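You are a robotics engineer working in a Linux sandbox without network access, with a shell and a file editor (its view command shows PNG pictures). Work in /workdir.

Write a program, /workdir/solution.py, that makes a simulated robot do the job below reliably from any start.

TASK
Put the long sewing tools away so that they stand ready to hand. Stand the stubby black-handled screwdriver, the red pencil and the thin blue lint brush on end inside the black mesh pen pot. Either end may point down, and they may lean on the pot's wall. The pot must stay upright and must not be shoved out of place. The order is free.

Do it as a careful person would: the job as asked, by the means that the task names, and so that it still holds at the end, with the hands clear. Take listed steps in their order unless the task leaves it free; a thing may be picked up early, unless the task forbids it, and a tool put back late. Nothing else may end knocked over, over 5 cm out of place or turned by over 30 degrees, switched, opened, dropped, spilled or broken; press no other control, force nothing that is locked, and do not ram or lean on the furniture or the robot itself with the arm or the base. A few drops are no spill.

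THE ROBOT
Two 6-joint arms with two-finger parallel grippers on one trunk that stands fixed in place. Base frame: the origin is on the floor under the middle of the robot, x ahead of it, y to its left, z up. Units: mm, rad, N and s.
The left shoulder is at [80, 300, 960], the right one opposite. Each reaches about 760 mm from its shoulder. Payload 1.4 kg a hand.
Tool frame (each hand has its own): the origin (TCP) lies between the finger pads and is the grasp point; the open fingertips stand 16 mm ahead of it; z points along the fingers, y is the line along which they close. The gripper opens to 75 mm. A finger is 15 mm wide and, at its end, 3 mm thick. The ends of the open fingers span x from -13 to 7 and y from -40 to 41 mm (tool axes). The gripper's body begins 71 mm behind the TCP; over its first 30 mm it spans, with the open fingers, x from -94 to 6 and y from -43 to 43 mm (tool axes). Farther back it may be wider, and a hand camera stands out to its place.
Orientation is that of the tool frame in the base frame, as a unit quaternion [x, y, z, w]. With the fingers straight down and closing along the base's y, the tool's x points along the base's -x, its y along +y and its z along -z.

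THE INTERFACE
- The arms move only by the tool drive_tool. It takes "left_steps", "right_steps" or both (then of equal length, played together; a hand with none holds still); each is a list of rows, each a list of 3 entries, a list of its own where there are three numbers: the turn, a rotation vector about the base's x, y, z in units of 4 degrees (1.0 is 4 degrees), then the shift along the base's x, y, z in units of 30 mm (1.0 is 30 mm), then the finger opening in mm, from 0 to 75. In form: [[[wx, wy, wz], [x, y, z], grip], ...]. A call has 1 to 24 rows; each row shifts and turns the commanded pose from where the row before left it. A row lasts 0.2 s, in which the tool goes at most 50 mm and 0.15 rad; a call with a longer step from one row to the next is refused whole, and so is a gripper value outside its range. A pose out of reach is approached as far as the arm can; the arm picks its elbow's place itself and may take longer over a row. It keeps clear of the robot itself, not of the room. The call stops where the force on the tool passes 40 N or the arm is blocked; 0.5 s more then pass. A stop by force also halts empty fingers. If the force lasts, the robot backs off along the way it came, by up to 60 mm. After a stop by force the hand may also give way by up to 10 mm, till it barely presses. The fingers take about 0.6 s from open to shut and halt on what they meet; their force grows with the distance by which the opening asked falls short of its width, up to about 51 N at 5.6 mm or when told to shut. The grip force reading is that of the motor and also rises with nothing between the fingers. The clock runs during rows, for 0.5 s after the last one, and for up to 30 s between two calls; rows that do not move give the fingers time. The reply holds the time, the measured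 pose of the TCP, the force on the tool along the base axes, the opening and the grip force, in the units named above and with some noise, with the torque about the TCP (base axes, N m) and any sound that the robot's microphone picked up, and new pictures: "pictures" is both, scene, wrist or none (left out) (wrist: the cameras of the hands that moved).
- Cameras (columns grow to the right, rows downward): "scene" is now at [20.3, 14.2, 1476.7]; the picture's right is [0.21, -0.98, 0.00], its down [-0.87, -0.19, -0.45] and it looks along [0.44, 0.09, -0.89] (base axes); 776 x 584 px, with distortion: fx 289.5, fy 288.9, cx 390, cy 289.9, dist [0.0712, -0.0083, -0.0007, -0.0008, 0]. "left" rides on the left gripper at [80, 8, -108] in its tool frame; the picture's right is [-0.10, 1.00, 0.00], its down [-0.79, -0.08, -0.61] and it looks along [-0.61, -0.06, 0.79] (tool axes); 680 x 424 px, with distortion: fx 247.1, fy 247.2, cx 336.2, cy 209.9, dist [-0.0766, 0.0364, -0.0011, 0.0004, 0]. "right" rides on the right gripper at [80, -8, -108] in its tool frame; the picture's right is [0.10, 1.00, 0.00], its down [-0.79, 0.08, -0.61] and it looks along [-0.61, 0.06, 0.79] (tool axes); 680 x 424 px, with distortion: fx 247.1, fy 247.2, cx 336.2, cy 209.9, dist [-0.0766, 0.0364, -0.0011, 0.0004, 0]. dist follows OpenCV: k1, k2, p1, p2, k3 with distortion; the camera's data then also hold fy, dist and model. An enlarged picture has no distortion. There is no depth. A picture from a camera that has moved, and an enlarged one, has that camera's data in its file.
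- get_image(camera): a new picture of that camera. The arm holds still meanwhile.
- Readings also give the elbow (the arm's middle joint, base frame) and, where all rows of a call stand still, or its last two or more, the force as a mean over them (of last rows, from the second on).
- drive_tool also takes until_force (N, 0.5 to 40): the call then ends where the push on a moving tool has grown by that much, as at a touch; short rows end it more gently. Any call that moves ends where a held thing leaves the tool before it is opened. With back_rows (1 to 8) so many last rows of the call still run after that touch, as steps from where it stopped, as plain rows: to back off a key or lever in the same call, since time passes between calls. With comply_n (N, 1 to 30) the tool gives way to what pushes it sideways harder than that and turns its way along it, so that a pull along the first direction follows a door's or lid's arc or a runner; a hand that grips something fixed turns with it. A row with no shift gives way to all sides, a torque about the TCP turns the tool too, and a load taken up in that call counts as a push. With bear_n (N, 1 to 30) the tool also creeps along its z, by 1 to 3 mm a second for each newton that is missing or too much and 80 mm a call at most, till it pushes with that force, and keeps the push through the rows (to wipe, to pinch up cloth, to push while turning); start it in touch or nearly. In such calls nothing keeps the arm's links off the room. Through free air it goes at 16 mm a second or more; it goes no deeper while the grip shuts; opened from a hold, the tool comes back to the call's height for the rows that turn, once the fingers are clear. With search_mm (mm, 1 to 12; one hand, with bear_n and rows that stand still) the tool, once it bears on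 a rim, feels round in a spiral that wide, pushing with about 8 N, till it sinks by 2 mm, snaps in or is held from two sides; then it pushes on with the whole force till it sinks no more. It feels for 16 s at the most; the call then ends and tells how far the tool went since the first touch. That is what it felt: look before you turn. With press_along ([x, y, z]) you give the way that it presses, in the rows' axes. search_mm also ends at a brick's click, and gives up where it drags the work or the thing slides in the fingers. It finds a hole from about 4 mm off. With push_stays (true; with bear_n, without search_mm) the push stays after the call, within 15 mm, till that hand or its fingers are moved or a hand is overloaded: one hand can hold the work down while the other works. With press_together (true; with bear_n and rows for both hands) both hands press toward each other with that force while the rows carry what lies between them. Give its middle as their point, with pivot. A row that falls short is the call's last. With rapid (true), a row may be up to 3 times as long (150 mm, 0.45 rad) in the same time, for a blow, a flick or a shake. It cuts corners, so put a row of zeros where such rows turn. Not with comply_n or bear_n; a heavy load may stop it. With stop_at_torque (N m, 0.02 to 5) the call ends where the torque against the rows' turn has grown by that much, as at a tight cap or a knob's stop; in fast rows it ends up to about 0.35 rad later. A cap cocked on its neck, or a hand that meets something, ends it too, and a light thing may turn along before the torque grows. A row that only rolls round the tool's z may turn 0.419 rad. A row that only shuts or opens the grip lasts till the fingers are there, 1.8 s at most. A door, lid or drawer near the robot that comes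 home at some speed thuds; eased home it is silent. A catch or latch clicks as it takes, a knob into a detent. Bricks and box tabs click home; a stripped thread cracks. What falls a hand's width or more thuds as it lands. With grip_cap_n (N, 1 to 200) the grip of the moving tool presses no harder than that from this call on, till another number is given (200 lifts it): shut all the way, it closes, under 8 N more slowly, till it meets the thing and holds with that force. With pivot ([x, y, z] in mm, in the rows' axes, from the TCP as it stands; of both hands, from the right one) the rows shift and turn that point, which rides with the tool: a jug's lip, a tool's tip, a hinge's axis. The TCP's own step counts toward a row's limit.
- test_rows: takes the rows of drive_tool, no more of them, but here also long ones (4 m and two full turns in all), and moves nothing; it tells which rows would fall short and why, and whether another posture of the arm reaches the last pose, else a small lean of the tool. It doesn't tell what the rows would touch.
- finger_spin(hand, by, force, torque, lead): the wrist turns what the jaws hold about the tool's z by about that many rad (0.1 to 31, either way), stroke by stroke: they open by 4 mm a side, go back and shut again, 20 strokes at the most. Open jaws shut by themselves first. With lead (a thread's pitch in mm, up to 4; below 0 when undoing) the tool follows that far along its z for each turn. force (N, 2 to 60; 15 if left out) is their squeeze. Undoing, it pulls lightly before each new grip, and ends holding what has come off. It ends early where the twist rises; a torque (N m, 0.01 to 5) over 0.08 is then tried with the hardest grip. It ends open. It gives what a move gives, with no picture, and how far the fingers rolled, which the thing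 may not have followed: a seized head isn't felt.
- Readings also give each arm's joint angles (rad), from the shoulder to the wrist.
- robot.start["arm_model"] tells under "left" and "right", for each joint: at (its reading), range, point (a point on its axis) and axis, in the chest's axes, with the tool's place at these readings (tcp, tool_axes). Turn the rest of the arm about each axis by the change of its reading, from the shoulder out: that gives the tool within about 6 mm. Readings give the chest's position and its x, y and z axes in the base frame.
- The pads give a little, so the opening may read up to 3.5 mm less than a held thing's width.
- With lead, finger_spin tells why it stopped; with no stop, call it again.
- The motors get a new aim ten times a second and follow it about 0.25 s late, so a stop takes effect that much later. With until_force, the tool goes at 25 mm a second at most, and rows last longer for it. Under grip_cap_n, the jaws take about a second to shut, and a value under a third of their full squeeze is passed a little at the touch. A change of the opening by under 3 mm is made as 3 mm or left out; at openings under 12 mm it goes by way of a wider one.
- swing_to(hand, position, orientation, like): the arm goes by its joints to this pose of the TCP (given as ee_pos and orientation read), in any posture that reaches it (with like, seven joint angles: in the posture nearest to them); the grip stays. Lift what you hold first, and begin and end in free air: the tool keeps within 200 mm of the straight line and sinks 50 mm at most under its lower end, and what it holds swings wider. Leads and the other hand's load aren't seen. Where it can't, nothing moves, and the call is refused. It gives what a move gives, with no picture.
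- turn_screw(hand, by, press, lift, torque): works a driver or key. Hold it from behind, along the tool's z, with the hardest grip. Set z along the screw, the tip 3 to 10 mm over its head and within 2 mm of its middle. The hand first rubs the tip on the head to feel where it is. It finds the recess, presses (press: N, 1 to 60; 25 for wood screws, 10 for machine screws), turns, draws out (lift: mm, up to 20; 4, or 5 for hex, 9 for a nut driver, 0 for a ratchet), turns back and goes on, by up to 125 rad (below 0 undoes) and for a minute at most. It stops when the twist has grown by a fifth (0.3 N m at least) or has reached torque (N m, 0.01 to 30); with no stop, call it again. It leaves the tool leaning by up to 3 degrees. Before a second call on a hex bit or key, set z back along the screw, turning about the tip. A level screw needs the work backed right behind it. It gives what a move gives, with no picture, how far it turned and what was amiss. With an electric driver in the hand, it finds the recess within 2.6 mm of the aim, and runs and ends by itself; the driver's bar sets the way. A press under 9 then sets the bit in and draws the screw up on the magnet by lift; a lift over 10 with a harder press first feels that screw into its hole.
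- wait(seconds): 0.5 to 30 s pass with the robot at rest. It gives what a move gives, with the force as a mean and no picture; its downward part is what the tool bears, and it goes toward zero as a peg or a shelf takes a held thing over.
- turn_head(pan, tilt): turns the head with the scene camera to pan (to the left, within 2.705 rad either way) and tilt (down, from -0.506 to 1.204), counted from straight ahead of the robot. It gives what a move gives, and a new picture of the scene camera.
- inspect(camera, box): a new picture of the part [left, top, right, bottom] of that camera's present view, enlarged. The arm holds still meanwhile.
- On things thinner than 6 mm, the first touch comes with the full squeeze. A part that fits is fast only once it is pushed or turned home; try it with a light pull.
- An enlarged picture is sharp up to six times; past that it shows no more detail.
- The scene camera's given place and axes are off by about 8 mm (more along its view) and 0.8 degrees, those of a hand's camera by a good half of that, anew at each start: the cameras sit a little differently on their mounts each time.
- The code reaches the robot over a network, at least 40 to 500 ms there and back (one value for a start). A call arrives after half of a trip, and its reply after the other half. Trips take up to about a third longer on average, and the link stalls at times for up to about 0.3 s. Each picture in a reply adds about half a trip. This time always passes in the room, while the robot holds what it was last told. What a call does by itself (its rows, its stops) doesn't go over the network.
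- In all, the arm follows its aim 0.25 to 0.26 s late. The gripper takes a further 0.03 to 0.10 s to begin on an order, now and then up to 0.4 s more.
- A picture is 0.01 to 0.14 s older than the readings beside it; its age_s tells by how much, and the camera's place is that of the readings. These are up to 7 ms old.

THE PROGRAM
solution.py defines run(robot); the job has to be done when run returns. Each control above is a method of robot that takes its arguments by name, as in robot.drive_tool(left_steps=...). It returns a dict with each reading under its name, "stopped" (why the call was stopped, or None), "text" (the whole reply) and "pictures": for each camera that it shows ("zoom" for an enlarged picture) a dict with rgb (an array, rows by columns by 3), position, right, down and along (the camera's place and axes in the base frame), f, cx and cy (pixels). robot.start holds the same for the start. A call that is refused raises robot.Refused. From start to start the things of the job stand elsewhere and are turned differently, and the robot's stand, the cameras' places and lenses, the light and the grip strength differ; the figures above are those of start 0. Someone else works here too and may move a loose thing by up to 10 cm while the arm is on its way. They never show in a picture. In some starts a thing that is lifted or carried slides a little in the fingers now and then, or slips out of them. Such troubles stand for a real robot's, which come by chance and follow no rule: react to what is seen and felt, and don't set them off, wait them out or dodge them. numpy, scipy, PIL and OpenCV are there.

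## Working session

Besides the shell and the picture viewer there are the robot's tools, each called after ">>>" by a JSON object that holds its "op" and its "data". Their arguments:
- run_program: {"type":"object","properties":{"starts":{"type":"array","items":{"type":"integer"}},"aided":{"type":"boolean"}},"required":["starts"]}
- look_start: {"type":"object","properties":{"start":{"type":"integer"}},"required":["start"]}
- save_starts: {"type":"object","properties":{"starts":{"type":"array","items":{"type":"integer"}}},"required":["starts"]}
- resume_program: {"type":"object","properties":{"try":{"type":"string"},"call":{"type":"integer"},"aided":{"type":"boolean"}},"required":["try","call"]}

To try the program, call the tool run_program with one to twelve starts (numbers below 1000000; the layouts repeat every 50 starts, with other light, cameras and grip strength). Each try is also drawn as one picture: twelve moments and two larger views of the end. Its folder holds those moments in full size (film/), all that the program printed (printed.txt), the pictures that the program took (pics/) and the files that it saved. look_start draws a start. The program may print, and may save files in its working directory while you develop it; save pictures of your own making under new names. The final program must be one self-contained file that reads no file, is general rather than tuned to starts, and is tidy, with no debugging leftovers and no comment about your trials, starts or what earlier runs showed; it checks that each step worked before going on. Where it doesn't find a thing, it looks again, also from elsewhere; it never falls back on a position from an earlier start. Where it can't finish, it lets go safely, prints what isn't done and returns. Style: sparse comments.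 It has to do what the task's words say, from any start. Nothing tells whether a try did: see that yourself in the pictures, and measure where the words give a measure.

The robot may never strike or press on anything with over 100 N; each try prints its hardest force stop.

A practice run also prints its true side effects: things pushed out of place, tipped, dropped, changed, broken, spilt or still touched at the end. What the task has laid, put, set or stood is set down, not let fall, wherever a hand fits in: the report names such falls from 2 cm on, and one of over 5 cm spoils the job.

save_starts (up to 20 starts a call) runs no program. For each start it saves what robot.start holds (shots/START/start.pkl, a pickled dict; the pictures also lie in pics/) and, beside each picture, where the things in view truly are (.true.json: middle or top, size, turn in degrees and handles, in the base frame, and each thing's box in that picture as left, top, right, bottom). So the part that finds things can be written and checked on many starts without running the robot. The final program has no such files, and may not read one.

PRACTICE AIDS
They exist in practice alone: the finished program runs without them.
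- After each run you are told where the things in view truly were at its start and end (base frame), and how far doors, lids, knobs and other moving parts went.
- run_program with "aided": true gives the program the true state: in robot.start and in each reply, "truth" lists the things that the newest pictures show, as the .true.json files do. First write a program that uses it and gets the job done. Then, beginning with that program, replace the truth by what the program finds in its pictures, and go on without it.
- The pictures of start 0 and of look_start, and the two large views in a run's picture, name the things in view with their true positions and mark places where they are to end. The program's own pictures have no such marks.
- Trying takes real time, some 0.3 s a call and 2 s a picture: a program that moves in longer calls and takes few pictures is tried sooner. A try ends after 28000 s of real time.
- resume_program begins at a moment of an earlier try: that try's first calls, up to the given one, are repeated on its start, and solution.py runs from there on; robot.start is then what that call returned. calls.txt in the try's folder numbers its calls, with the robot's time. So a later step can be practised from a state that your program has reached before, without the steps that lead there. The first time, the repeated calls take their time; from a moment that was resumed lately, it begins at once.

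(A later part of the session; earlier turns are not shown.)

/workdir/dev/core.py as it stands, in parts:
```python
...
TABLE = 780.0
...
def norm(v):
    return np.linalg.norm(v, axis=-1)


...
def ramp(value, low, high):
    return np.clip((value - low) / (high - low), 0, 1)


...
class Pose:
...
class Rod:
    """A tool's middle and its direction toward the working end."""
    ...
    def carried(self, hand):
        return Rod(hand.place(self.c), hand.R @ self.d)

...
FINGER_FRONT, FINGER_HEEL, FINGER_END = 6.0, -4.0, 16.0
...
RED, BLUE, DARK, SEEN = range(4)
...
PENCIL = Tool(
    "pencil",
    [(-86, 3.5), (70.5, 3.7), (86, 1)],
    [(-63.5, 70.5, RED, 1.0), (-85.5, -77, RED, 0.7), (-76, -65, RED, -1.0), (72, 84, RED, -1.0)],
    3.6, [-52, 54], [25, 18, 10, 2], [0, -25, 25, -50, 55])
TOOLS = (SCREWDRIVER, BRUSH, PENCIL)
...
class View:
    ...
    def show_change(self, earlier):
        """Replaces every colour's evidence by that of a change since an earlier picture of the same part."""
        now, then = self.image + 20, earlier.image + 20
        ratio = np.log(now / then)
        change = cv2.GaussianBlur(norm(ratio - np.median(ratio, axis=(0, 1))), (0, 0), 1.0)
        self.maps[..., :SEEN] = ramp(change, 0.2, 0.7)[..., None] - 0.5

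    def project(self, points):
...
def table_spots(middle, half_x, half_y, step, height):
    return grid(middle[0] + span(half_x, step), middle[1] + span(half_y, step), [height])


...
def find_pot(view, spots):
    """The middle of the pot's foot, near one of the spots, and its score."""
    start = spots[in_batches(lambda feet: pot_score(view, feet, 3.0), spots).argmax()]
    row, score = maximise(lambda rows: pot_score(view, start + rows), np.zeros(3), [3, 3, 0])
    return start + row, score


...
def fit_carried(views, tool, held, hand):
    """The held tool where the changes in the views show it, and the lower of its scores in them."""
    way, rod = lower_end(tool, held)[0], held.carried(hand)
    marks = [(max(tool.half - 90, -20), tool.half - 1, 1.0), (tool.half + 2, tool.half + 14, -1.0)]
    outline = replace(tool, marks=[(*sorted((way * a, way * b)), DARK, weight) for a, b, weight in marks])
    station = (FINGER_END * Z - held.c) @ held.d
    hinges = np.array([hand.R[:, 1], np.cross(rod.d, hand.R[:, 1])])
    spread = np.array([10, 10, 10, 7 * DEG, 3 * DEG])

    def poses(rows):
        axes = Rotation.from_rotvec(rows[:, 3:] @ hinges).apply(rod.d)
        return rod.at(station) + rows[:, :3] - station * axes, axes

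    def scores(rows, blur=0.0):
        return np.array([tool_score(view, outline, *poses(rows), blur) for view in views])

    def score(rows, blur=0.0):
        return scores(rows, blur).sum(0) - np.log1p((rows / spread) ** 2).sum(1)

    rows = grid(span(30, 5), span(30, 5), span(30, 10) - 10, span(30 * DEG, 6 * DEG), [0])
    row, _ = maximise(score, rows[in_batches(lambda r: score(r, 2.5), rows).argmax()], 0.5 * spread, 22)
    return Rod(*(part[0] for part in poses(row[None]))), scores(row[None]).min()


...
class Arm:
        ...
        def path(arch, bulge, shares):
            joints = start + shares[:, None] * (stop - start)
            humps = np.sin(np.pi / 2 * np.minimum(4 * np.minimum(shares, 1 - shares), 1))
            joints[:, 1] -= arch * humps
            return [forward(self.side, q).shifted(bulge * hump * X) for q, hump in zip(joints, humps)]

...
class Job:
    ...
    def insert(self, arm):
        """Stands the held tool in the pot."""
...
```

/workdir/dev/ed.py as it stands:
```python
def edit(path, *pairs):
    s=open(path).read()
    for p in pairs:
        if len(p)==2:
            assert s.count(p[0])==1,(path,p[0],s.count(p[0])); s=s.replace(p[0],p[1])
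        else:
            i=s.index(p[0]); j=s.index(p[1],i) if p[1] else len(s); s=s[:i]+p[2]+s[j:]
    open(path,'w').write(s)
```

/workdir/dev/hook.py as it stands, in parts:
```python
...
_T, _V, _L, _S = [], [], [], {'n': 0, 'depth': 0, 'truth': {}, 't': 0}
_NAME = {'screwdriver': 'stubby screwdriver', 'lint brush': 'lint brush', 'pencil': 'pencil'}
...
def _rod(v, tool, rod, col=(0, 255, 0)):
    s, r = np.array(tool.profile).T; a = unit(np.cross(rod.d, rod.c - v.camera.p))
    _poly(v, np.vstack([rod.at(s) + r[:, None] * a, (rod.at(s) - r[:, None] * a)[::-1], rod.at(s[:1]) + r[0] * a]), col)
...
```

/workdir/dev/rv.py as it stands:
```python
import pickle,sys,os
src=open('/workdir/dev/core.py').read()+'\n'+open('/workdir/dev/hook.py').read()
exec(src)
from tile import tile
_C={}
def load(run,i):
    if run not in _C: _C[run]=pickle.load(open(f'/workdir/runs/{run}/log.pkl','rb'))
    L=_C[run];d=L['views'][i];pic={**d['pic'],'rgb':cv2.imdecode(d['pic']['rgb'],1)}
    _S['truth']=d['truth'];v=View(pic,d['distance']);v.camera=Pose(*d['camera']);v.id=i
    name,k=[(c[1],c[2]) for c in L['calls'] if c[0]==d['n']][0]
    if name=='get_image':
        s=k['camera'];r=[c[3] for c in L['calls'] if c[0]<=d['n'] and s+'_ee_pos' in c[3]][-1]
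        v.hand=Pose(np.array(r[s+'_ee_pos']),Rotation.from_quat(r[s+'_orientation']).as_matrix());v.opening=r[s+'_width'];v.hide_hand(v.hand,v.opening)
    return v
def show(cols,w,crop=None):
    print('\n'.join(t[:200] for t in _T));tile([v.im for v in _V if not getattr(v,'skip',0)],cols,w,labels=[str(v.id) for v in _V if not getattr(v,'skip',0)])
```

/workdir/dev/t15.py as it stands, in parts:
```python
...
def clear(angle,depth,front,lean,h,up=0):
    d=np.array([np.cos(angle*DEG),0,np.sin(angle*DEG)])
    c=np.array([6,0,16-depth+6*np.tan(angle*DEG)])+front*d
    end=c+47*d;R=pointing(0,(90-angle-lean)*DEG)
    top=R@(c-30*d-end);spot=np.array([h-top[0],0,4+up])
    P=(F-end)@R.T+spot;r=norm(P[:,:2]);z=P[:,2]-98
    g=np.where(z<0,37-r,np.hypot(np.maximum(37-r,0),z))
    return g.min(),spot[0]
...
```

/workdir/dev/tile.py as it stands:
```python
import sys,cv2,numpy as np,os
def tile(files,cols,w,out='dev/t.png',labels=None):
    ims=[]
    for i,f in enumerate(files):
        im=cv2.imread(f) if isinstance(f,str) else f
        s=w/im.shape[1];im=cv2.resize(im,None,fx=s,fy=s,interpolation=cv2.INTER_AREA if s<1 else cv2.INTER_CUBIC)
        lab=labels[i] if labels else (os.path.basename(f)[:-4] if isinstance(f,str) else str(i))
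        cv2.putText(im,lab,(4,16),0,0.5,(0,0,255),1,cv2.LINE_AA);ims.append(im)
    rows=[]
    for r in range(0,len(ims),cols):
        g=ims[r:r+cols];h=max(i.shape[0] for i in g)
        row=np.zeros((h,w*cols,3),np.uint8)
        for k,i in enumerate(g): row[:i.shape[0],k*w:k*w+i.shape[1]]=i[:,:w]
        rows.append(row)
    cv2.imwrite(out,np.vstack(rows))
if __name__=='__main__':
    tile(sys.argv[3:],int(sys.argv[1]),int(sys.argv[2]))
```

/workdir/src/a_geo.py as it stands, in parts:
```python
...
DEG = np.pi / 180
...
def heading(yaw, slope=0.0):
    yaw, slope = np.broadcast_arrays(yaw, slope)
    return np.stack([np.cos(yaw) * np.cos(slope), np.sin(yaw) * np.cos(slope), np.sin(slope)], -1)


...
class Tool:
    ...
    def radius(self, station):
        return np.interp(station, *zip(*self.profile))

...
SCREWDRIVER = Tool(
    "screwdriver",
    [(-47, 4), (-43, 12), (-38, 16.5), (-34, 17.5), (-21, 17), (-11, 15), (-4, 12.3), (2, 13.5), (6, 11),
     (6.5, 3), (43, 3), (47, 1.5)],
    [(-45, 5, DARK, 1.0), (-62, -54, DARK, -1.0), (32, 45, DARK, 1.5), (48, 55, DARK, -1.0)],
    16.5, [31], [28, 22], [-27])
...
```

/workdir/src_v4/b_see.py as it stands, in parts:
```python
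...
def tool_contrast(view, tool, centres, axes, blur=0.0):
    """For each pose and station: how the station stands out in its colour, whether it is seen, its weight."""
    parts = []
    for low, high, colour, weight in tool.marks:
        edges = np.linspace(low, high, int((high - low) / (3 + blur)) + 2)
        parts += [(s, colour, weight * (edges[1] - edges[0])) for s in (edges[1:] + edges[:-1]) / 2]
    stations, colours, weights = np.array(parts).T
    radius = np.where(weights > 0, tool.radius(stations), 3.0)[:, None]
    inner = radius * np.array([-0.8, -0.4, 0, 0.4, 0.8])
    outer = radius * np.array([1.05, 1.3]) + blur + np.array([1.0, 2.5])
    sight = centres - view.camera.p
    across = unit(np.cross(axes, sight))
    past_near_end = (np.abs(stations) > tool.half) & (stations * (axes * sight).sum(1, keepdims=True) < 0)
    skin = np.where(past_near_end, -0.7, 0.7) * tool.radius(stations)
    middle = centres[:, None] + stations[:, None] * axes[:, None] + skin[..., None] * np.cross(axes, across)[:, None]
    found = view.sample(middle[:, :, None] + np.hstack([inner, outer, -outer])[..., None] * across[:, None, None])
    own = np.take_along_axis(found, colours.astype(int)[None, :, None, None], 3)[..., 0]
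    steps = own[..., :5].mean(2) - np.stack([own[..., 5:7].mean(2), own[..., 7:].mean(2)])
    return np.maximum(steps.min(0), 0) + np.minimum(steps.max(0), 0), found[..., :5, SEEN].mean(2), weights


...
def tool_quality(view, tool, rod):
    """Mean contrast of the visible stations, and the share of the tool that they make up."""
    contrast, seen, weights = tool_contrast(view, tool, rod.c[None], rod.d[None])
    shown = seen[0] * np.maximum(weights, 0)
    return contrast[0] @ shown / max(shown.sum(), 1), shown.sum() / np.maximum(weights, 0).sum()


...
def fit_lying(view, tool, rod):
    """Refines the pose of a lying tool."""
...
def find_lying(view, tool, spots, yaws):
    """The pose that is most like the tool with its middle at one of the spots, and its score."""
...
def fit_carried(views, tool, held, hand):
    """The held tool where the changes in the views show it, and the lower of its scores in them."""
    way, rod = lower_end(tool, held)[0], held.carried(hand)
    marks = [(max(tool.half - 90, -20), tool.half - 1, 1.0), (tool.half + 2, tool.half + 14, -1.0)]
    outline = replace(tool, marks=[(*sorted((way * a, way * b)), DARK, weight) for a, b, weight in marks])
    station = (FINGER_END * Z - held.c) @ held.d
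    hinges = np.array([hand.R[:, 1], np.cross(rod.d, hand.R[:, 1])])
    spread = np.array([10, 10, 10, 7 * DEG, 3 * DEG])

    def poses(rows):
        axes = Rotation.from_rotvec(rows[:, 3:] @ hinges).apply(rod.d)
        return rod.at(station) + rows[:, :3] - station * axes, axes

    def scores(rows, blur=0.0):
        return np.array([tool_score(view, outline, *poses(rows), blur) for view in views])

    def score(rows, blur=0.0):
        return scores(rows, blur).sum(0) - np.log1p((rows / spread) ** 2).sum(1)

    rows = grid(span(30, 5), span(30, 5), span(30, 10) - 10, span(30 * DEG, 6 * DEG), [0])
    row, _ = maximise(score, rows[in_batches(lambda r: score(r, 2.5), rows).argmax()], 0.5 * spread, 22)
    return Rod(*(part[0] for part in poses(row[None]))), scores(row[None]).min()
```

```bash
cd /workdir && cat > /tmp/e.py <<'EOF'
import sys; sys.path.insert(0,'dev')
from ed import edit
edit('src/b_see.py',
('''        """Replaces every colour's evidence by that of a change since an earlier picture of the same part."""''',
 '''        """Keeps red and blue only where an earlier picture of the same part differs; all change counts as dark."""'''),
("        self.maps[..., :SEEN] = ramp(change, 0.2, 0.7)[..., None] - 0.5\n",
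 "        self.maps[..., DARK] = ramp(change, 0.2, 0.7) - 0.5\n        self.maps[..., :DARK] = np.minimum(self.maps[..., :DARK], ramp(change, 0.1, 0.4)[..., None] - 0.5)\n"),
("    marks = [(max(tool.half - 90","    station = (FINGER_END",'''    marks = ([(a, b, DARK, 1.0) for a, b, _, weight in tool.marks if weight >= 1]
             + [(*sorted((way * (tool.half + 2), way * (tool.half + 14))), DARK, -1.0)]
             + [mark for mark in tool.marks if mark[2] != DARK])
    shown = sorted((way * max(tool.half - 90, -20), way * (tool.half + 14)))
    marks = [(*np.clip(mark[:2], *shown), *mark[2:]) for mark in marks]
    outline = replace(tool, marks=[mark for mark in marks if mark[1] > mark[0]])
'''))
EOF
python3 dev/build.py; cp dev/core.py /tmp/core_old.py; python3 /tmp/e.py && python3 dev/build.py dev/hook.py && cat > dev/bench.py <<'EOF'
import sys,re;sys.path.insert(0,'dev')
from rv import *
import rv
np.set_printoptions(precision=0,suppress=True)
E={}
for run in sys.argv[2:]:
    L=pickle.load(open(f'runs/{run}/log.pkl','rb'));K={c[0]:c[2] for c in L['calls']};V=L['views'];o=[]
    for line in open(f'runs/{run}/trace.txt'):
        m=re.match(r'\[\d+\] carried v(\d+)',line)
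        if not m: continue
        i=int(m[1]);name,hc,hd,p,R=V[i]['args'];tool=[t for t in TOOLS if t.name==name][0]
        if name[0] not in sys.argv[1]: continue
        before=[max(j for j in range(k) if V[j].get('args') is None and K[V[j]['n']]==K[V[k]['n']]) for k in (i,i+1)]
        bs=[load(run,j) for j in before];vs=[load(run,k) for k in (i,i+1)];T=V[i]['truth']
        off=np.array(T['pen pot']['centre'][:2]+[780]);foot,_=find_pot(vs[0],table_spots(off,40,40,4,TABLE))
        for v,b in zip(vs,bs): v.show_change(b)
        n=len(rv._T);rv._S['depth']=1;rod,s=fit_carried(vs,tool,Rod(hc,hd),Pose(p,R));rv._S['depth']=0
        e=rod.c-foot-(np.array(T[rv._NAME[name]]['centre'])-off);old=np.array(line.split('ERR')[1].strip(' []\n').split(),float)
        o.append(f"{name[0]} z{old[2]:.0f}>{e[2]:.0f} xy{norm(old[:2]):.0f}>{norm(e[:2]):.0f} s{s:.0f}");E.setdefault(name,[]).append((*old,*e));rv._V.clear()
    print(run[4:],' | '.join(o),flush=True)
for k,v in E.items(): print(k,len(v),'mean',np.mean(v,0).round(1).tolist(),'sd',np.std(v,0).round(1).tolist())
EOF
(python3 dev/bench.py lp 017_start0 017_start27 019_start1 019_start5 > /tmp/a.txt & python3 dev/bench.py lp 019_start20 019_start22 019_start26 014_start2 > /tmp/b.txt; wait; cat /tmp/a.txt /tmp/b.txt)
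```

```text
start0 l z2>2 xy2>2 s45 | l z1>1 xy3>3 s50 | p z1>-3 xy2>2 s96 | p z0>-1 xy2>2 s93
start27 l z1>1 xy0>0 s56 | l z1>2 xy0>0 s59 | p z-1>2 xy1>1 s70 | p z0>1 xy1>1 s69
start1 l z3>1 xy2>2 s47 | l z4>1 xy1>1 s46 | l z2>1 xy2>2 s48 | l z1>1 xy2>2 s38 | p z19>1 xy2>1 s81 | p z25>27 xy5>5 s74 | p z4>1 xy1>1 s87 | p z1>2 xy0>1 s85
start5 l z1>1 xy1>1 s48 | l z-0>0 xy0>1 s39 | p z4>2 xy1>1 s59 | p z4>2 xy1>1 s57
lint brush 10 mean [0.7, -1.0, 1.8, 0.9, -1.0, 1.3] sd [0.6, 0.6, 1.3, 0.7, 0.8, 0.6]
pencil 10 mean [0.6, -1.2, 5.9, 0.3, -0.8, 3.5] sd [1.2, 1.0, 8.2, 1.4, 1.1, 8.1]
start20 l z3>1 xy1>1 s48 | l z2>2 xy1>1 s45 | p z4>1 xy2>1 s65 | p z0>1 xy1>1 s74 | p z1>1 xy2>2 s72 | p z-0>0 xy2>2 s78
start22 l z-0>0 xy1>1 s49 | l z1>0 xy1>1 s55 | p z24>1 xy1>1 s69 | p z24>1 xy0>1 s71 | p z25>29 xy0>0 s62 | p z1>1 xy1>1 s66 | p z2>1 xy1>1 s68
start26 l z0>0 xy1>2 s59 | l z2>2 xy2>2 s57 | p z1>1 xy1>1 s72 | p z2>0 xy1>1 s74
start2 l z2>2 xy1>1 s45 | l z0>0 xy2>1 s42 | l z3>3 xy2>1 s48 | p z24>26 xy3>3 s74 | p z2>1 xy2>2 s77 | p z2>1 xy2>2 s80
lint brush 9 mean [0.2, 0.5, 1.3, 0.5, 0.1, 1.2] sd [0.6, 1.1, 1.0, 0.6, 1.0, 0.9]
pencil 14 mean [0.1, 0.9, 8.1, 0.1, 1.0, 4.7] sd [0.5, 1.2, 10.4, 0.6, 1.2, 9.2]
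```

```bash
cd /workdir && cat > dev/t24.py <<'EOF'
import sys,re;sys.path.insert(0,'dev')
from rv import *
import rv
np.set_printoptions(precision=0,suppress=True,linewidth=200)
ims=[]
for run,nth in (('014_start2',0),('019_start22',2),('019_start1',1)):
    L=pickle.load(open(f'runs/{run}/log.pkl','rb'));K={c[0]:c[2] for c in L['calls']};V=L['views']
    i=[int(m[1]) for m in (re.match(r'\[\d+\] carried v(\d+)',l) for l in open(f'runs/{run}/trace.txt')) if m and V[int(m[1])]['args'][0]=='pencil'][nth]
    name,hc,hd,p,R=V[i]['args'];tool=PENCIL
    before=[max(j for j in range(k) if V[j].get('args') is None and K[V[j]['n']]==K[V[k]['n']]) for k in (i,i+1)]
    bs=[load(run,j) for j in before];vs=[load(run,k) for k in (i,i+1)]
    for v,b in zip(vs,bs): v.show_change(b)
    got={};ts=tool_score
    def spy(v,t,*a): got['t']=t;return ts(v,t,*a)
    rv.tool_score=spy;rv._S['depth']=1;rod,s=rv.fit_carried(vs,tool,Rod(hc,hd),Pose(p,R));rv.tool_score=ts
    down=rod.d*np.sign(-rod.d[2]);sh=np.arange(-8,41,4)
    print(run,'prior z',(Rod(hc,hd).carried(Pose(p,R)).c-rod.c)[2].round(),got['t'].marks)
    for v in vs:
        print('  ',ts(v,got['t'],rod.c+sh[:,None]*down,np.tile(rod.d,(len(sh),1))))
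        rv._rod(v,tool,rod);c=v.project(rod.c+70*down).astype(int);x0,y0=max(c[0]-110,0),max(c[1]-110,0)
        m=((v.maps[...,[1,2,0]]+.5)*255).astype(np.uint8)
        ims+=[v.im[y0:y0+220,x0:x0+220],m[y0:y0+220,x0:x0+220]]
tile(ims,4,300)
EOF
python3 dev/t24.py
```

```text
014_start2 prior z -8.0 [(np.float64(-63.5), np.float64(4.0), 2, 1.0), (np.int64(-100), np.int64(-88), 2, -1.0), (np.float64(-63.5), np.float64(4.0), 0, 1.0), (np.float64(-85.5), np.float64(-77.0), 0, 0.7), (np.int64(-76), np.int64(-65), 0, -1.0)]
   [61. 68. 74. 74. 72. 70. 74. 81. 85. 80. 73. 67. 67.]
   [ 98.  99. 102. 100.  96.  93.  94.  99. 100.  93.  84.  74.  73.]
019_start22 prior z -17.0 [(np.float64(-63.5), np.float64(4.0), 2, 1.0), (np.int64(-100), np.int64(-88), 2, -1.0), (np.float64(-63.5), np.float64(4.0), 0, 1.0), (np.float64(-85.5), np.float64(-77.0), 0, 0.7), (np.int64(-76), np.int64(-65), 0, -1.0)]
   [58. 62. 62. 61. 61. 58. 55. 56. 57. 58. 56. 50. 45.]
   [103. 103. 103. 101.  99.  95.  91.  91.  92.  92.  83.  72.  65.]
019_start1 prior z -9.0 [(np.float64(-63.5), np.float64(4.0), 2, 1.0), (np.int64(-100), np.int64(-88), 2, -1.0), (np.float64(-63.5), np.float64(4.0), 0, 1.0), (np.float64(-85.5), np.float64(-77.0), 0, 0.7), (np.int64(-76), np.int64(-65), 0, -1.0)]
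   [75. 75. 74. 74. 73. 72. 74. 76. 77. 74. 68. 62. 59.]
   [ 93.  95.  96.  93.  91.  89.  93.  97. 103.  97.  88.  80.  75.]
```

View /workdir/dev/t.png

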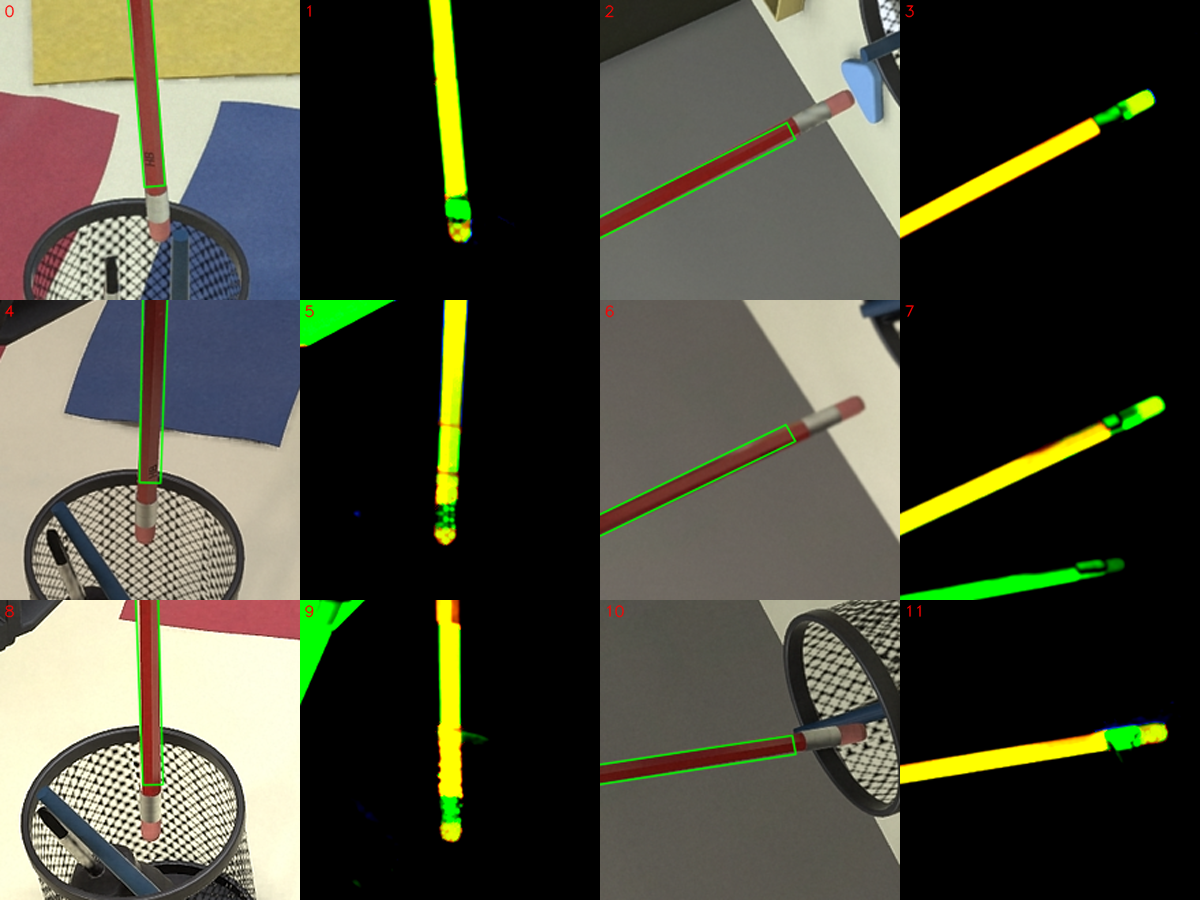

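```bash
cd /workdir && sed -i 's/way \* (tool.half + 14)/way * (tool.half + 30)/g; s/span(30, 5), span(30, 5), span(30, 10) - 10/span(30, 5), span(30, 5), span(30, 6) - 10/' src/b_see.py && python3 dev/build.py dev/hook.py && (python3 dev/bench.py slp 017_start0 017_start27 019_start1 019_start5 > /tmp/a.txt & python3 dev/bench.py slp 019_start20 019_start22 019_start26 014_start2 > /tmp/b.txt; wait; cat /tmp/a.txt /tmp/b.txt)
```

```text
start0 s z4>4 xy3>3 s28 | s z7>11 xy4>4 s25 | s z6>7 xy4>4 s25 | s z6>11 xy3>4 s25 | l z2>2 xy2>2 s45 | l z1>1 xy3>3 s50 | p z1>-3 xy2>2 s96 | p z0>-1 xy2>2 s93
start27 s z6>0 xy4>4 s29 | s z8>7 xy3>2 s25 | l z1>1 xy0>0 s56 | l z1>2 xy0>0 s59 | p z-1>2 xy1>1 s70 | p z0>1 xy1>1 s69
start1 s z1>-0 xy2>2 s21 | s z3>4 xy2>2 s18 | l z3>1 xy2>2 s47 | l z4>1 xy1>1 s46 | l z2>1 xy2>2 s48 | l z1>1 xy2>2 s38 | p z19>2 xy2>1 s81 | p z25>2 xy5>1 s88 | p z4>1 xy1>1 s87 | p z1>1 xy0>1 s85
start5 s z0>2 xy3>5 s27 | s z2>2 xy5>5 s19 | l z1>1 xy1>1 s48 | l z-0>0 xy0>1 s39 | p z4>2 xy1>1 s59 | p z4>2 xy1>1 s57
screwdriver 10 mean [1.2, 0.5, 4.3, 1.7, 1.0, 4.8] sd [2.2, 2.3, 2.6, 2.1, 2.4, 3.9]
lint brush 10 mean [0.7, -1.0, 1.8, 0.9, -1.0, 1.3] sd [0.6, 0.6, 1.3, 0.7, 0.8, 0.6]
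pencil 10 mean [0.6, -1.2, 5.9, -0.1, -0.6, 0.9] sd [1.2, 1.0, 8.2, 0.7, 0.8, 1.5]
start20 s z5>9 xy4>6 s25 | s z7>11 xy5>5 s20 | l z3>1 xy1>1 s48 | l z2>2 xy1>1 s45 | p z4>1 xy2>1 s65 | p z0>1 xy1>1 s74 | p z1>1 xy2>2 s72 | p z-0>0 xy2>2 s78
start22 s z1>4 xy3>3 s27 | s z5>4 xy3>4 s25 | l z-0>0 xy1>1 s49 | l z1>0 xy1>1 s55 | p z24>1 xy1>1 s69 | p z24>1 xy0>1 s71 | p z25>32 xy0>1 s59 | p z1>1 xy1>1 s66 | p z2>1 xy1>1 s68
start26 s z7>6 xy4>3 s29 | s z9>10 xy2>2 s26 | l z0>0 xy1>2 s59 | l z2>2 xy2>2 s57 | p z1>1 xy1>1 s72 | p z2>0 xy1>1 s74
start2 s z2>2 xy3>4 s26 | s z1>1 xy4>4 s21 | l z2>2 xy1>1 s45 | l z0>1 xy2>1 s42 | l z3>3 xy2>1 s48 | p z24>1 xy3>2 s86 | p z2>1 xy2>2 s77 | p z2>1 xy2>2 s80
screwdriver 8 mean [1.6, 1.0, 4.6, 1.6, 1.9, 5.9] sd [1.4, 2.7, 2.7, 1.1, 3.0, 3.6]
lint brush 9 mean [0.2, 0.5, 1.3, 0.5, 0.1, 1.3] sd [0.6, 1.1, 1.0, 0.6, 1.0, 0.9]
pencil 14 mean [0.1, 0.9, 8.1, 0.2, 0.8, 3.2] sd [0.5, 1.2, 10.4, 0.7, 1.0, 8.1]
```

```bash
cd /workdir && cat > dev/bench2.py <<'EOF'
import sys,re;sys.path.insert(0,'dev')
from rv import *
import rv
np.set_printoptions(precision=0,suppress=True)
H=[];rv._S['depth']=1
for run in sys.argv[1:]:
    o=[];seen=set()
    for line in open(f'runs/{run}/trace.txt'):
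        m=re.match(r'\[\d+\] (find|fit)_lying v(\d+) screwdriver \[(.*?)\] yaw (\S+) tilt (\S+) score (\S+) q (\S+)',line)
        if not m: continue
        v=load(run,int(m[2]));T=rv._S['truth'];t=T['stubby screwdriver'];c=np.array(t['centre']);d=heading(t['yaw']*DEG);old=np.array(m[3].split(),float)
        if c[2]>805 or norm((old-c)[:2])>40: continue
        if hasattr(v,'hand'):
            prior=Rod(old-6*d,heading(float(m[4])*DEG));prior=Rod(old,prior.d) if m[1]=='fit' else prior
            rod,s=fit_lying(v,SCREWDRIVER,prior);o.append(f"{'H' if m[1]=='find' else 'S'} {(old-c)@d:.0f}>{(rod.c-c)@d:.0f} q{m[7][1:]}>{tool_quality(v,SCREWDRIVER,rod)[0]:.2f}")
        else:
            if tuple(c) in seen: continue
            seen.add(tuple(c));p=np.array(T['pen pot']['centre'][:2]+[780]);foot,sc=find_pot(v,table_spots(p,30,30,4,TABLE));off=(foot-p)*(sc>.2)
            rod,s=find_lying(v,SCREWDRIVER,table_spots(c,70,70,3,TABLE+16.5),(0,7));H.append([(old-c-off)@d,(rod.c-c-off)@d,float(m[6]),s])
            o.append(f'head {H[-1][0]:.0f}>{H[-1][1]:.0f} s{float(m[6]):.0f}>{s:.0f}')
        rv._V.clear()
    print(run[4:],' | '.join(o),flush=True)
print(np.mean(H,0),np.std(H,0))
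EOF
cat > /tmp/e.py <<'EOF'
import sys; sys.path.insert(0,'dev')
from ed import edit
edit('src/b_see.py',
("    radius = np.where(weights > 0, tool.radius(stations), 3.0)[:, None]\n","    radius = tool.radius(np.where(weights > 0, stations, np.clip(stations, 8 - tool.half, tool.half - 14)))[:, None]\n"),
("np.where(past_near_end, -0.7, 0.7) * tool.radius(stations)","np.where(past_near_end, -0.7, 0.7) * radius[:, 0]"))
edit('src/a_geo.py',("(-62, -54, DARK, -1.0)","(-59, -49, DARK, -1.0)"))
EOF
python3 /tmp/e.py && python3 dev/build.py dev/hook.py && R="017_start0 017_start27 019_start1 019_start5 019_start20 019_start22 019_start26 014_start2" && (python3 dev/bench.py s $R > /tmp/a.txt & python3 dev/bench2.py $R 016_start7 019_start14 > /tmp/b.txt; wait; cat /tmp/a.txt /tmp/b.txt)
```

```text
start0 s z4>2 xy3>3 s28 | s z7>5 xy4>3 s21 | s z6>5 xy4>4 s23 | s z6>3 xy3>3 s23
start27 s z6>0 xy4>4 s29 | s z8>7 xy3>2 s26
start1 s z1>-0 xy2>3 s21 | s z3>5 xy2>2 s17
start5 s z0>2 xy3>5 s27 | s z2>2 xy5>5 s18
start20 s z5>4 xy4>4 s24 | s z7>3 xy5>3 s20
start22 s z1>3 xy3>4 s27 | s z5>4 xy3>4 s24
start26 s z7>6 xy4>4 s28 | s z9>7 xy2>2 s25
start2 s z2>2 xy3>4 s27 | s z1>1 xy4>4 s21
screwdriver 18 mean [1.4, 0.7, 4.4, 1.6, 1.1, 3.4] sd [1.9, 2.5, 2.7, 1.7, 2.5, 2.1]
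start0 head 17>7 s37>37 | H 1>-1 q.72>0.73 | S -1>-2 q.44>0.46 | head 8>8 s27>27 | H 7>6 q.83>0.85 | S 4>4 q.77>0.83
start27 head 11>5 s33>33 | H 17>14 q.69>0.59 | S 2>-2 q.58>0.60 | S 6>2 q.53>0.54 | head 27>6 s25>22 | H 1>-0 q.89>0.89 | H -1>-1 q.89>0.91 | S -1>-2 q.84>0.87 | head 3>6 s22>22 | H -2>-2 q.87>0.88 | S -1>-2 q.82>0.85 | head 4>5 s20>20 | H -7>-5 q.35>0.35 | S -6>-7 q.21>0.23 | head -1>-2 s23>23 | H -3>-3 q.85>0.87 | S -3>-4 q.86>0.90 | head 6>-5 s27>23 | H -1>-1 q.87>0.87 | S -0>-2 q.83>0.85
start1 head -6>-6 s27>27 | H 9>11 q.71>0.73 | head -6>5 s27>27 | H 5>8 q.60>0.59 | S 5>4 q.57>0.54 | head 5>3 s28>27 | H 2>2 q.63>0.63 | S -1>-1 q.43>0.43 | head 3>2 s27>27 | H -1>-0 q.83>0.87 | S -1>-2 q.72>0.76
start5 head -8>-8 s29>29 | H -1>-1 q.73>0.72 | H -7>-7 q.56>0.56 | S -9>-7 q.34>0.33 | head -1>1 s18>18 | H 0>-0 q.90>0.89 | S 4>3 q.87>0.88
start20 head 5>8 s21>21 | H 8>8 q.85>0.87 | S 6>6 q.86>0.89 | head 8>8 s22>22 | H 8>8 q.87>0.88 | S 6>6 q.87>0.90
start22 head -20>-8 s41>41 | H -2>-2 q.62>0.63 | S -0>0 q.57>0.60
start26 head 22>10 s14>14 | H 5>10 q.64>0.62 | head 3>2 s27>27 | H 4>4 q.82>0.83 | S 5>5 q.56>0.52 | head 11>9 s24>24 | H 6>5 q.90>0.92 | S 4>3 q.79>0.83
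start2 head 5>-7 s17>17 | H -0>-0 q.83>0.85 | S 1>0 q.78>0.82
start7 head -1>-3 s27>27 | H -7>-7 q.41>0.41 | S -10>-12 q.20>0.21 | head 0>2 s21>21 | H 4>3 q.78>0.80 | S 3>2 q.76>0.79
start14 head 8>2 s37>37
[ 4.  2. 26. 26.] [10.  6.  6.  6.]
```

>>> {"op": "run_program", "data": {"starts": [14,16,10,24,28,11], "aided": true}}

```text
start 14: the program ran to its end; ended at 914 s after 543 calls; force stops 0; side effects: none; picture: runs/022_start14/film.png
truly, at the start (base frame, mm): stubby screwdriver middle [488.0, -309.0, 796.0], turned 153.0 degrees; pen pot middle [488.0, -48.0, 829.0], turned -32.0 degrees; pencil middle [543.0, 178.0, 784.0], turned 28.0 degrees; lint brush middle [603.0, -207.0, 784.0], turned -30.0 degrees; marking chalk middle [774.0, 261.0, 783.0], turned -70.0 degrees; marking chalk middle [771.0, 189.0, 783.0], turned -20.0 degrees
truly, at the end (base frame, mm): stubby screwdriver middle [509.0, -45.0, 830.0], turned -19.0 degrees; pen pot middle [489.0, -45.0, 829.0], turned -32.0 degrees; pencil middle [477.0, -32.0, 855.0], turned -76.0 degrees; lint brush middle [488.0, -40.0, 834.0], turned -155.0 degrees
truly, parts that move: front machine threader grip turns from 0 (shut) to 10 (open) degrees: -0 at the start, -0 to -0 on the way, -0 at the end; front machine needle bar slides from 0 (shut) to 32 (open) mm: 0 at the start, 0 to 0 on the way, 0 at the end; front machine presser foot slides from 0 (shut) to 9 (open) mm: -0 at the start, -0 to -0 on the way, -0 at the end; tweezers leg turns from 0 (shut) to 3 (open) degrees: -0 at the start, -0 to -0 on the way, -0 at the end; front machine take-up lever slides from 0 (shut) to 46 (open) mm: 0 at the start, 0 to 0 on the way, 0 at the end; front machine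 bobbin cover slides from 0 (shut) to 32 (open) mm: 0 at the start, 0 to 0 on the way, 0 at the end
Trying again: the screwdriver is not in the fingers
Trying again: the screwdriver is not in the fingers
Trying again: the screwdriver is not in the fingers
Trying again: the fingers do not get around the screwdriver
Trying again: the screwdriver is not in the fingers
Trying again: the screwdriver is out of this hand's reach
Trying again: the screwdriver is not in the fingers
Trying again: the screwdriver is out of this hand's reach
Trying again: the lint brush may have been moved
All three tools stand in the pot.

start 16: the program ran to its end; ended at 373 s after 274 calls; force stops 0; side effects: none; picture: runs/022_start16/film.png
truly, at the start (base frame, mm): stubby screwdriver middle [436.0, -175.0, 796.0], turned 135.0 degrees; pen pot middle [536.0, 39.0, 829.0], turned -164.0 degrees; pencil middle [387.0, 126.0, 784.0], turned -50.0 degrees; lint brush middle [564.0, -215.0, 784.0], turned -100.0 degrees; marking chalk middle [674.0, 311.0, 783.0], turned -70.0 degrees; marking chalk middle [671.0, 239.0, 783.0], turned -20.0 degrees; calico swatch middle [674.0, -183.0, 780.0], its own corners [[607.0, -131.0, 781.0], [611.0, -230.0, 780.0], [740.0, -232.0, 780.0], [735.0, -134.0, 781.0]], 100% lying open; cotton swatch middle [683.0, 97.0, 780.0], its own corners [[629.0, 162.0, 780.0], [611.0, 65.0, 782.0], [736.0, 34.0, 780.0], [754.0, 131.0, 780.0]], 100% lying open; denim swatch middle [673.0, -44.0, 781.0], its own corners [[621.0, 22.0, 781.0], [600.0, -74.0, 781.0], [724.0, -107.0, 781.0], [745.0, -11.0, 781.0]], 100% lying open; empty parts tray middle [790.0, 270.0, 789.0], turned -90.0 degrees; front machine bobbin cover middle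 [796.0, -452.0, 861.0], slid to 0.0 (shut 0.0, open 32.0); front machine threader grip middle [826.0, -428.0, 917.0], turned to -0.0 degrees (shut 0.0, open 10.0)
truly, at the end (base frame, mm): stubby screwdriver middle [540.0, 54.0, 832.0], turned 70.0 degrees; pen pot middle [536.0, 39.0, 829.0], turned -164.0 degrees; pencil middle [518.0, 55.0, 861.0], turned 105.0 degrees; lint brush middle [544.0, 36.0, 835.0], turned -116.0 degrees; front machine tension dial middle [808.0, -512.0, 1073.0], turned to 80.0 degrees (shut 0.0, open 200.0); front machine stitch dial middle [746.0, -658.0, 1010.0], turned to 0.0 degrees (shut 0.0, open 180.0); marking chalk middle [674.0, 311.0, 783.0], turned -70.0 degrees; front machine bobbin winder middle [806.0, -628.0, 1076.0], slid to 0.0 (shut 0.0, open 10.0); front machine stitch length dial middle [746.0, -658.0, 944.0], turned to 40.0 degrees (shut 0.0, open 120.0)
truly, parts that move: front machine bobbin cover slides from 0 (shut) to 32 (open) mm: 0 at the start, 0 to 0 on the way, 0 at the end; front machine threader grip turns from 0 (shut) to 10 (open) degrees: -0 at the start, -0 to -0 on the way, -0 at the end; front machine tension dial turns from 0 (shut) to 200 (open) degrees: 80 at the start, 80 to 80 on the way, 80 at the end; front machine stitch dial turns from 0 (shut) to 180 (open) degrees: 0 at the start, 0 to 0 on the way, 0 at the end; front machine bobbin winder slides from 0 (shut) to 10 (open) mm: 0 at the start, 0 to 0 on the way, 0 at the end; front machine stitch length dial turns from 0 (shut) to 120 (open) degrees: 40 at the start, 40 to 40 on the way, 40 at the end; front machine presser foot slides from 0 (shut) to 9 (open) mm: -0 at the start, -0 to -0 on the way, -0 at the end; tweezers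 leg turns from 0 (shut) to 3 (open) degrees: -0 at the start, -0 to -0 on the way, -0 at the end
All three tools stand in the pot.

start 10: the program ran to its end; ended at 517 s after 282 calls; force stops 0; side effects: none; picture: runs/022_start10/film.png
truly, at the start (base frame, mm): stubby screwdriver middle [427.0, -267.0, 796.0], turned -78.0 degrees; pen pot middle [496.0, 78.0, 829.0], turned -37.0 degrees; pencil middle [534.0, 206.0, 784.0], turned -29.0 degrees; lint brush middle [566.0, -286.0, 784.0], turned -152.0 degrees; marking chalk middle [724.0, 311.0, 783.0], turned -70.0 degrees; marking chalk middle [721.0, 239.0, 783.0], turned -20.0 degrees; calico swatch middle [724.0, -183.0, 780.0], its own corners [[657.0, -131.0, 781.0], [661.0, -230.0, 780.0], [790.0, -232.0, 780.0], [785.0, -134.0, 781.0]], 100% lying open; cotton swatch middle [733.0, 97.0, 780.0], its own corners [[679.0, 162.0, 780.0], [661.0, 65.0, 782.0], [786.0, 34.0, 780.0], [804.0, 131.0, 780.0]], 100% lying open; denim swatch middle [723.0, -44.0, 781.0], its own corners [[671.0, 22.0, 781.0], [650.0, -74.0, 781.0], [774.0, -107.0, 781.0], [795.0, -11.0, 781.0]], 100% lying open
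truly, at the end (base frame, mm): stubby screwdriver middle [500.0, 95.0, 832.0], turned 80.0 degrees; pen pot middle [496.0, 78.0, 829.0], turned -37.0 degrees; pencil middle [478.0, 74.0, 856.0], turned -21.0 degrees; lint brush middle [494.0, 79.0, 834.0], turned -122.0 degrees; front machine tension dial middle [858.0, -512.0, 1073.0], turned to 80.0 degrees (shut 0.0, open 200.0)
truly, parts that move: front machine tension dial turns from 0 (shut) to 200 (open) degrees: 80 at the start, 80 to 80 on the way, 80 at the end; front machine presser foot slides from 0 (shut) to 9 (open) mm: -0 at the start, -0 to -0 on the way, -0 at the end; tweezers leg turns from 0 (shut) to 3 (open) degrees: -0 at the start, -0 to -0 on the way, -0 at the end; front machine reverse lever slides from 0 (shut) to 13 (open) mm: -0 at the start, -0 to -0 on the way, -0 at the end; front machine bobbin cover slides from 0 (shut) to 32 (open) mm: 0 at the start, 0 to 0 on the way, 0 at the end; front machine threader grip turns from 0 (shut) to 10 (open) degrees: -0 at the start, -0 to -0 on the way, -0 at the end; front machine needle threader slides from 0 (shut) to 34 (open) mm: -0 at the start, -0 to -0 on the way, -0 at the end; front machine feed dog slides from -3 (shut) to 3 (open) mm: -0 at the start, -0 to -0 on the way, -0 at the end
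Trying again: the lint brush is not where it was
All three tools stand in the pot.

start 24: the program ran to its end; ended at 415 s after 276 calls; force stops 0; side effects: none; picture: runs/022_start24/film.png
truly, at the start (base frame, mm): stubby screwdriver middle [388.0, -265.0, 796.0], turned 54.0 degrees; pen pot middle [544.0, 67.0, 829.0], turned -156.0 degrees; pencil middle [416.0, 73.0, 784.0], turned -78.0 degrees; lint brush middle [513.0, -265.0, 784.0], turned -116.0 degrees; marking chalk middle [674.0, 311.0, 783.0], turned -70.0 degrees; marking chalk middle [671.0, 239.0, 783.0], turned -20.0 degrees; calico swatch middle [674.0, -183.0, 780.0], its own corners [[607.0, -131.0, 781.0], [611.0, -230.0, 780.0], [740.0, -232.0, 780.0], [735.0, -134.0, 781.0]], 100% lying open; cotton swatch middle [683.0, 97.0, 780.0], its own corners [[629.0, 162.0, 780.0], [611.0, 65.0, 782.0], [736.0, 34.0, 780.0], [754.0, 131.0, 780.0]], 100% lying open; denim swatch middle [673.0, -44.0, 781.0], its own corners [[621.0, 22.0, 781.0], [600.0, -74.0, 781.0], [724.0, -107.0, 781.0], [745.0, -11.0, 781.0]], 100% lying open; empty parts tray middle [790.0, 270.0, 789.0], turned -90.0 degrees; front machine threader grip middle [826.0, -428.0, 917.0], turned to -0.0 degrees (shut 0.0, open 10.0)
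truly, at the end (base frame, mm): stubby screwdriver middle [553.0, 74.0, 831.0], turned -119.0 degrees; pen pot middle [543.0, 63.0, 829.0], turned -156.0 degrees; pencil middle [546.0, 71.0, 860.0], turned 85.0 degrees; lint brush middle [537.0, 69.0, 835.0], turned -134.0 degrees; front machine tension dial middle [808.0, -512.0, 1073.0], turned to 80.0 degrees (shut 0.0, open 200.0); front machine stitch dial middle [746.0, -658.0, 1010.0], turned to 0.0 degrees (shut 0.0, open 180.0); front machine bobbin winder middle [806.0, -628.0, 1076.0], slid to 0.0 (shut 0.0, open 10.0); front machine stitch length dial middle [746.0, -658.0, 944.0], turned to 40.0 degrees (shut 0.0, open 120.0); marking chalk middle [674.0, 311.0, 783.0], turned -70.0 degrees; front machine needle bar middle [830.0, -450.0, 930.0], slid to 0.0 (shut 0.0, open 32.0); front machine threader grip middle [826.0, -428.0, 917.0], turned to -0.0 degrees (shut 0.0, open 10.0)
truly, parts that move: front machine threader grip turns from 0 (shut) to 10 (open) degrees: -0 at the start, -0 to -0 on the way, -0 at the end; front machine tension dial turns from 0 (shut) to 200 (open) degrees: 80 at the start, 80 to 80 on the way, 80 at the end; front machine stitch dial turns from 0 (shut) to 180 (open) degrees: 0 at the start, 0 to 0 on the way, 0 at the end; front machine stitch length dial turns from 0 (shut) to 120 (open) degrees: 40 at the start, 40 to 40 on the way, 40 at the end; front machine bobbin winder slides from 0 (shut) to 10 (open) mm: 0 at the start, 0 to 0 on the way, 0 at the end; front machine needle bar slides from 0 (shut) to 32 (open) mm: 0 at the start, 0 to 0 on the way, 0 at the end; front machine bobbin cover slides from 0 (shut) to 32 (open) mm: 0 at the start, 0 to 0 on the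 way, 0 at the end; front machine presser foot slides from 0 (shut) to 9 (open) mm: -0 at the start, -0 to -0 on the way, -0 at the end
Trying again: the lint brush may have been moved
All three tools stand in the pot.

start 28: the program ran to its end; ended at 1895 s after 1199 calls; force stops 0; side effects: none; picture: runs/022_start28/film.png
truly, at the start (base frame, mm): stubby screwdriver middle [425.0, -271.0, 796.0], turned -141.0 degrees; pen pot middle [394.0, -50.0, 829.0], turned 169.0 degrees; pencil middle [442.0, 164.0, 784.0], turned 90.0 degrees; lint brush middle [572.0, -338.0, 784.0], turned -123.0 degrees; marking chalk middle [674.0, 261.0, 783.0], turned -70.0 degrees; calico swatch middle [674.0, -233.0, 780.0], its own corners [[607.0, -181.0, 781.0], [611.0, -280.0, 780.0], [740.0, -282.0, 780.0], [735.0, -184.0, 781.0]], 100% lying open; marking chalk middle [671.0, 189.0, 783.0], turned -20.0 degrees; denim swatch middle [673.0, -94.0, 781.0], its own corners [[621.0, -28.0, 781.0], [600.0, -124.0, 781.0], [724.0, -157.0, 781.0], [745.0, -61.0, 781.0]], 100% lying open; cotton swatch middle [683.0, 47.0, 780.0], its own corners [[629.0, 112.0, 780.0], [611.0, 15.0, 782.0], [736.0, -16.0, 780.0], [754.0, 81.0, 780.0]], 100% lying open; empty parts tray middle [790.0, 220.0, 789.0], turned -90.0 degrees; front machine bobbin cover middle [796.0, -502.0, 861.0], slid to 0.0 (shut 0.0, open 32.0)
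truly, at the end (base frame, mm): stubby screwdriver middle [397.0, -36.0, 831.0], turned -127.0 degrees; pen pot middle [394.0, -50.0, 829.0], turned 169.0 degrees; pencil middle [387.0, -36.0, 856.0], turned 121.0 degrees; lint brush middle [491.0, -368.0, 784.0], turned -93.0 degrees; front machine tension dial middle [808.0, -562.0, 1073.0], turned to 80.0 degrees (shut 0.0, open 200.0)
truly, parts that move: front machine bobbin cover slides from 0 (shut) to 32 (open) mm: 0 at the start, 0 to 0 on the way, 0 at the end; front machine tension dial turns from 0 (shut) to 200 (open) degrees: 80 at the start, 80 to 80 on the way, 80 at the end; front machine threader grip turns from 0 (shut) to 10 (open) degrees: -0 at the start, -0 to -0 on the way, -0 at the end; front machine feed dog slides from -3 (shut) to 3 (open) mm: -0 at the start, -0 to -0 on the way, -0 at the end; front machine needle bar slides from 0 (shut) to 32 (open) mm: 0 at the start, 0 to 0 on the way, 0 at the end; front machine presser foot slides from 0 (shut) to 9 (open) mm: -0 at the start, -0 to -0 on the way, -0 at the end; tweezers leg turns from 0 (shut) to 3 (open) degrees: -0 at the start, -0 to -0 on the way, -0 at the end; front machine stitch dial turns from 0 (shut) to 180 (open) degrees: 0 at the start, 0 to 0 on the way, 0 at the end
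Trying again: the screwdriver may have been moved
Trying again: the lint brush does not go down into the pot
Trying again: the lint brush does not go down into the pot
Trying again: the lint brush does not go down into the pot
Trying again: the lint brush does not go down into the pot
Trying again: the lint brush does not go down into the pot
Trying again: the lint brush does not go down into the pot
Trying again: the lint brush does not go down into the pot
Trying again: the lint brush does not go down into the pot
Trying again: the lint brush does not go down into the pot
Trying again: the lint brush does not go down into the pot
Not done: the lint brush is not seen to stand in the pot.

start 11: the program ran to its end; ended at 566 s after 339 calls; force stops 0; side effects: none; picture: runs/022_start11/film.png
truly, at the start (base frame, mm): stubby screwdriver middle [603.0, -177.0, 796.0], turned 47.0 degrees; pen pot middle [620.0, -67.0, 829.0], turned -106.0 degrees; pencil middle [503.0, 39.0, 784.0], turned 21.0 degrees; lint brush middle [512.0, -203.0, 784.0], turned 87.0 degrees; marking chalk middle [774.0, 261.0, 783.0], turned -70.0 degrees; calico swatch middle [774.0, -233.0, 780.0], its own corners [[707.0, -181.0, 781.0], [711.0, -280.0, 780.0], [840.0, -282.0, 780.0], [835.0, -184.0, 781.0]], 100% lying open; marking chalk middle [771.0, 189.0, 783.0], turned -20.0 degrees; denim swatch middle [773.0, -94.0, 781.0], its own corners [[721.0, -28.0, 781.0], [700.0, -124.0, 781.0], [824.0, -157.0, 781.0], [845.0, -61.0, 781.0]], 100% lying open
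truly, at the end (base frame, mm): stubby screwdriver middle [635.0, -54.0, 832.0], turned 76.0 degrees; pen pot middle [622.0, -66.0, 829.0], turned -105.0 degrees; pencil middle [605.0, -77.0, 857.0], turned 72.0 degrees; lint brush middle [618.0, -64.0, 834.0], turned -122.0 degrees
truly, parts that move: front machine bobbin cover slides from 0 (shut) to 32 (open) mm: 0 at the start, 0 to 0 on the way, 0 at the end; front machine threader grip turns from 0 (shut) to 10 (open) degrees: -0 at the start, -0 to -0 on the way, -0 at the end; front machine needle bar slides from 0 (shut) to 32 (open) mm: 0 at the start, 0 to 0 on the way, 0 at the end
Trying again: the screwdriver may have been moved
Trying again: the pencil is not in the fingers
All three tools stand in the pot.
```

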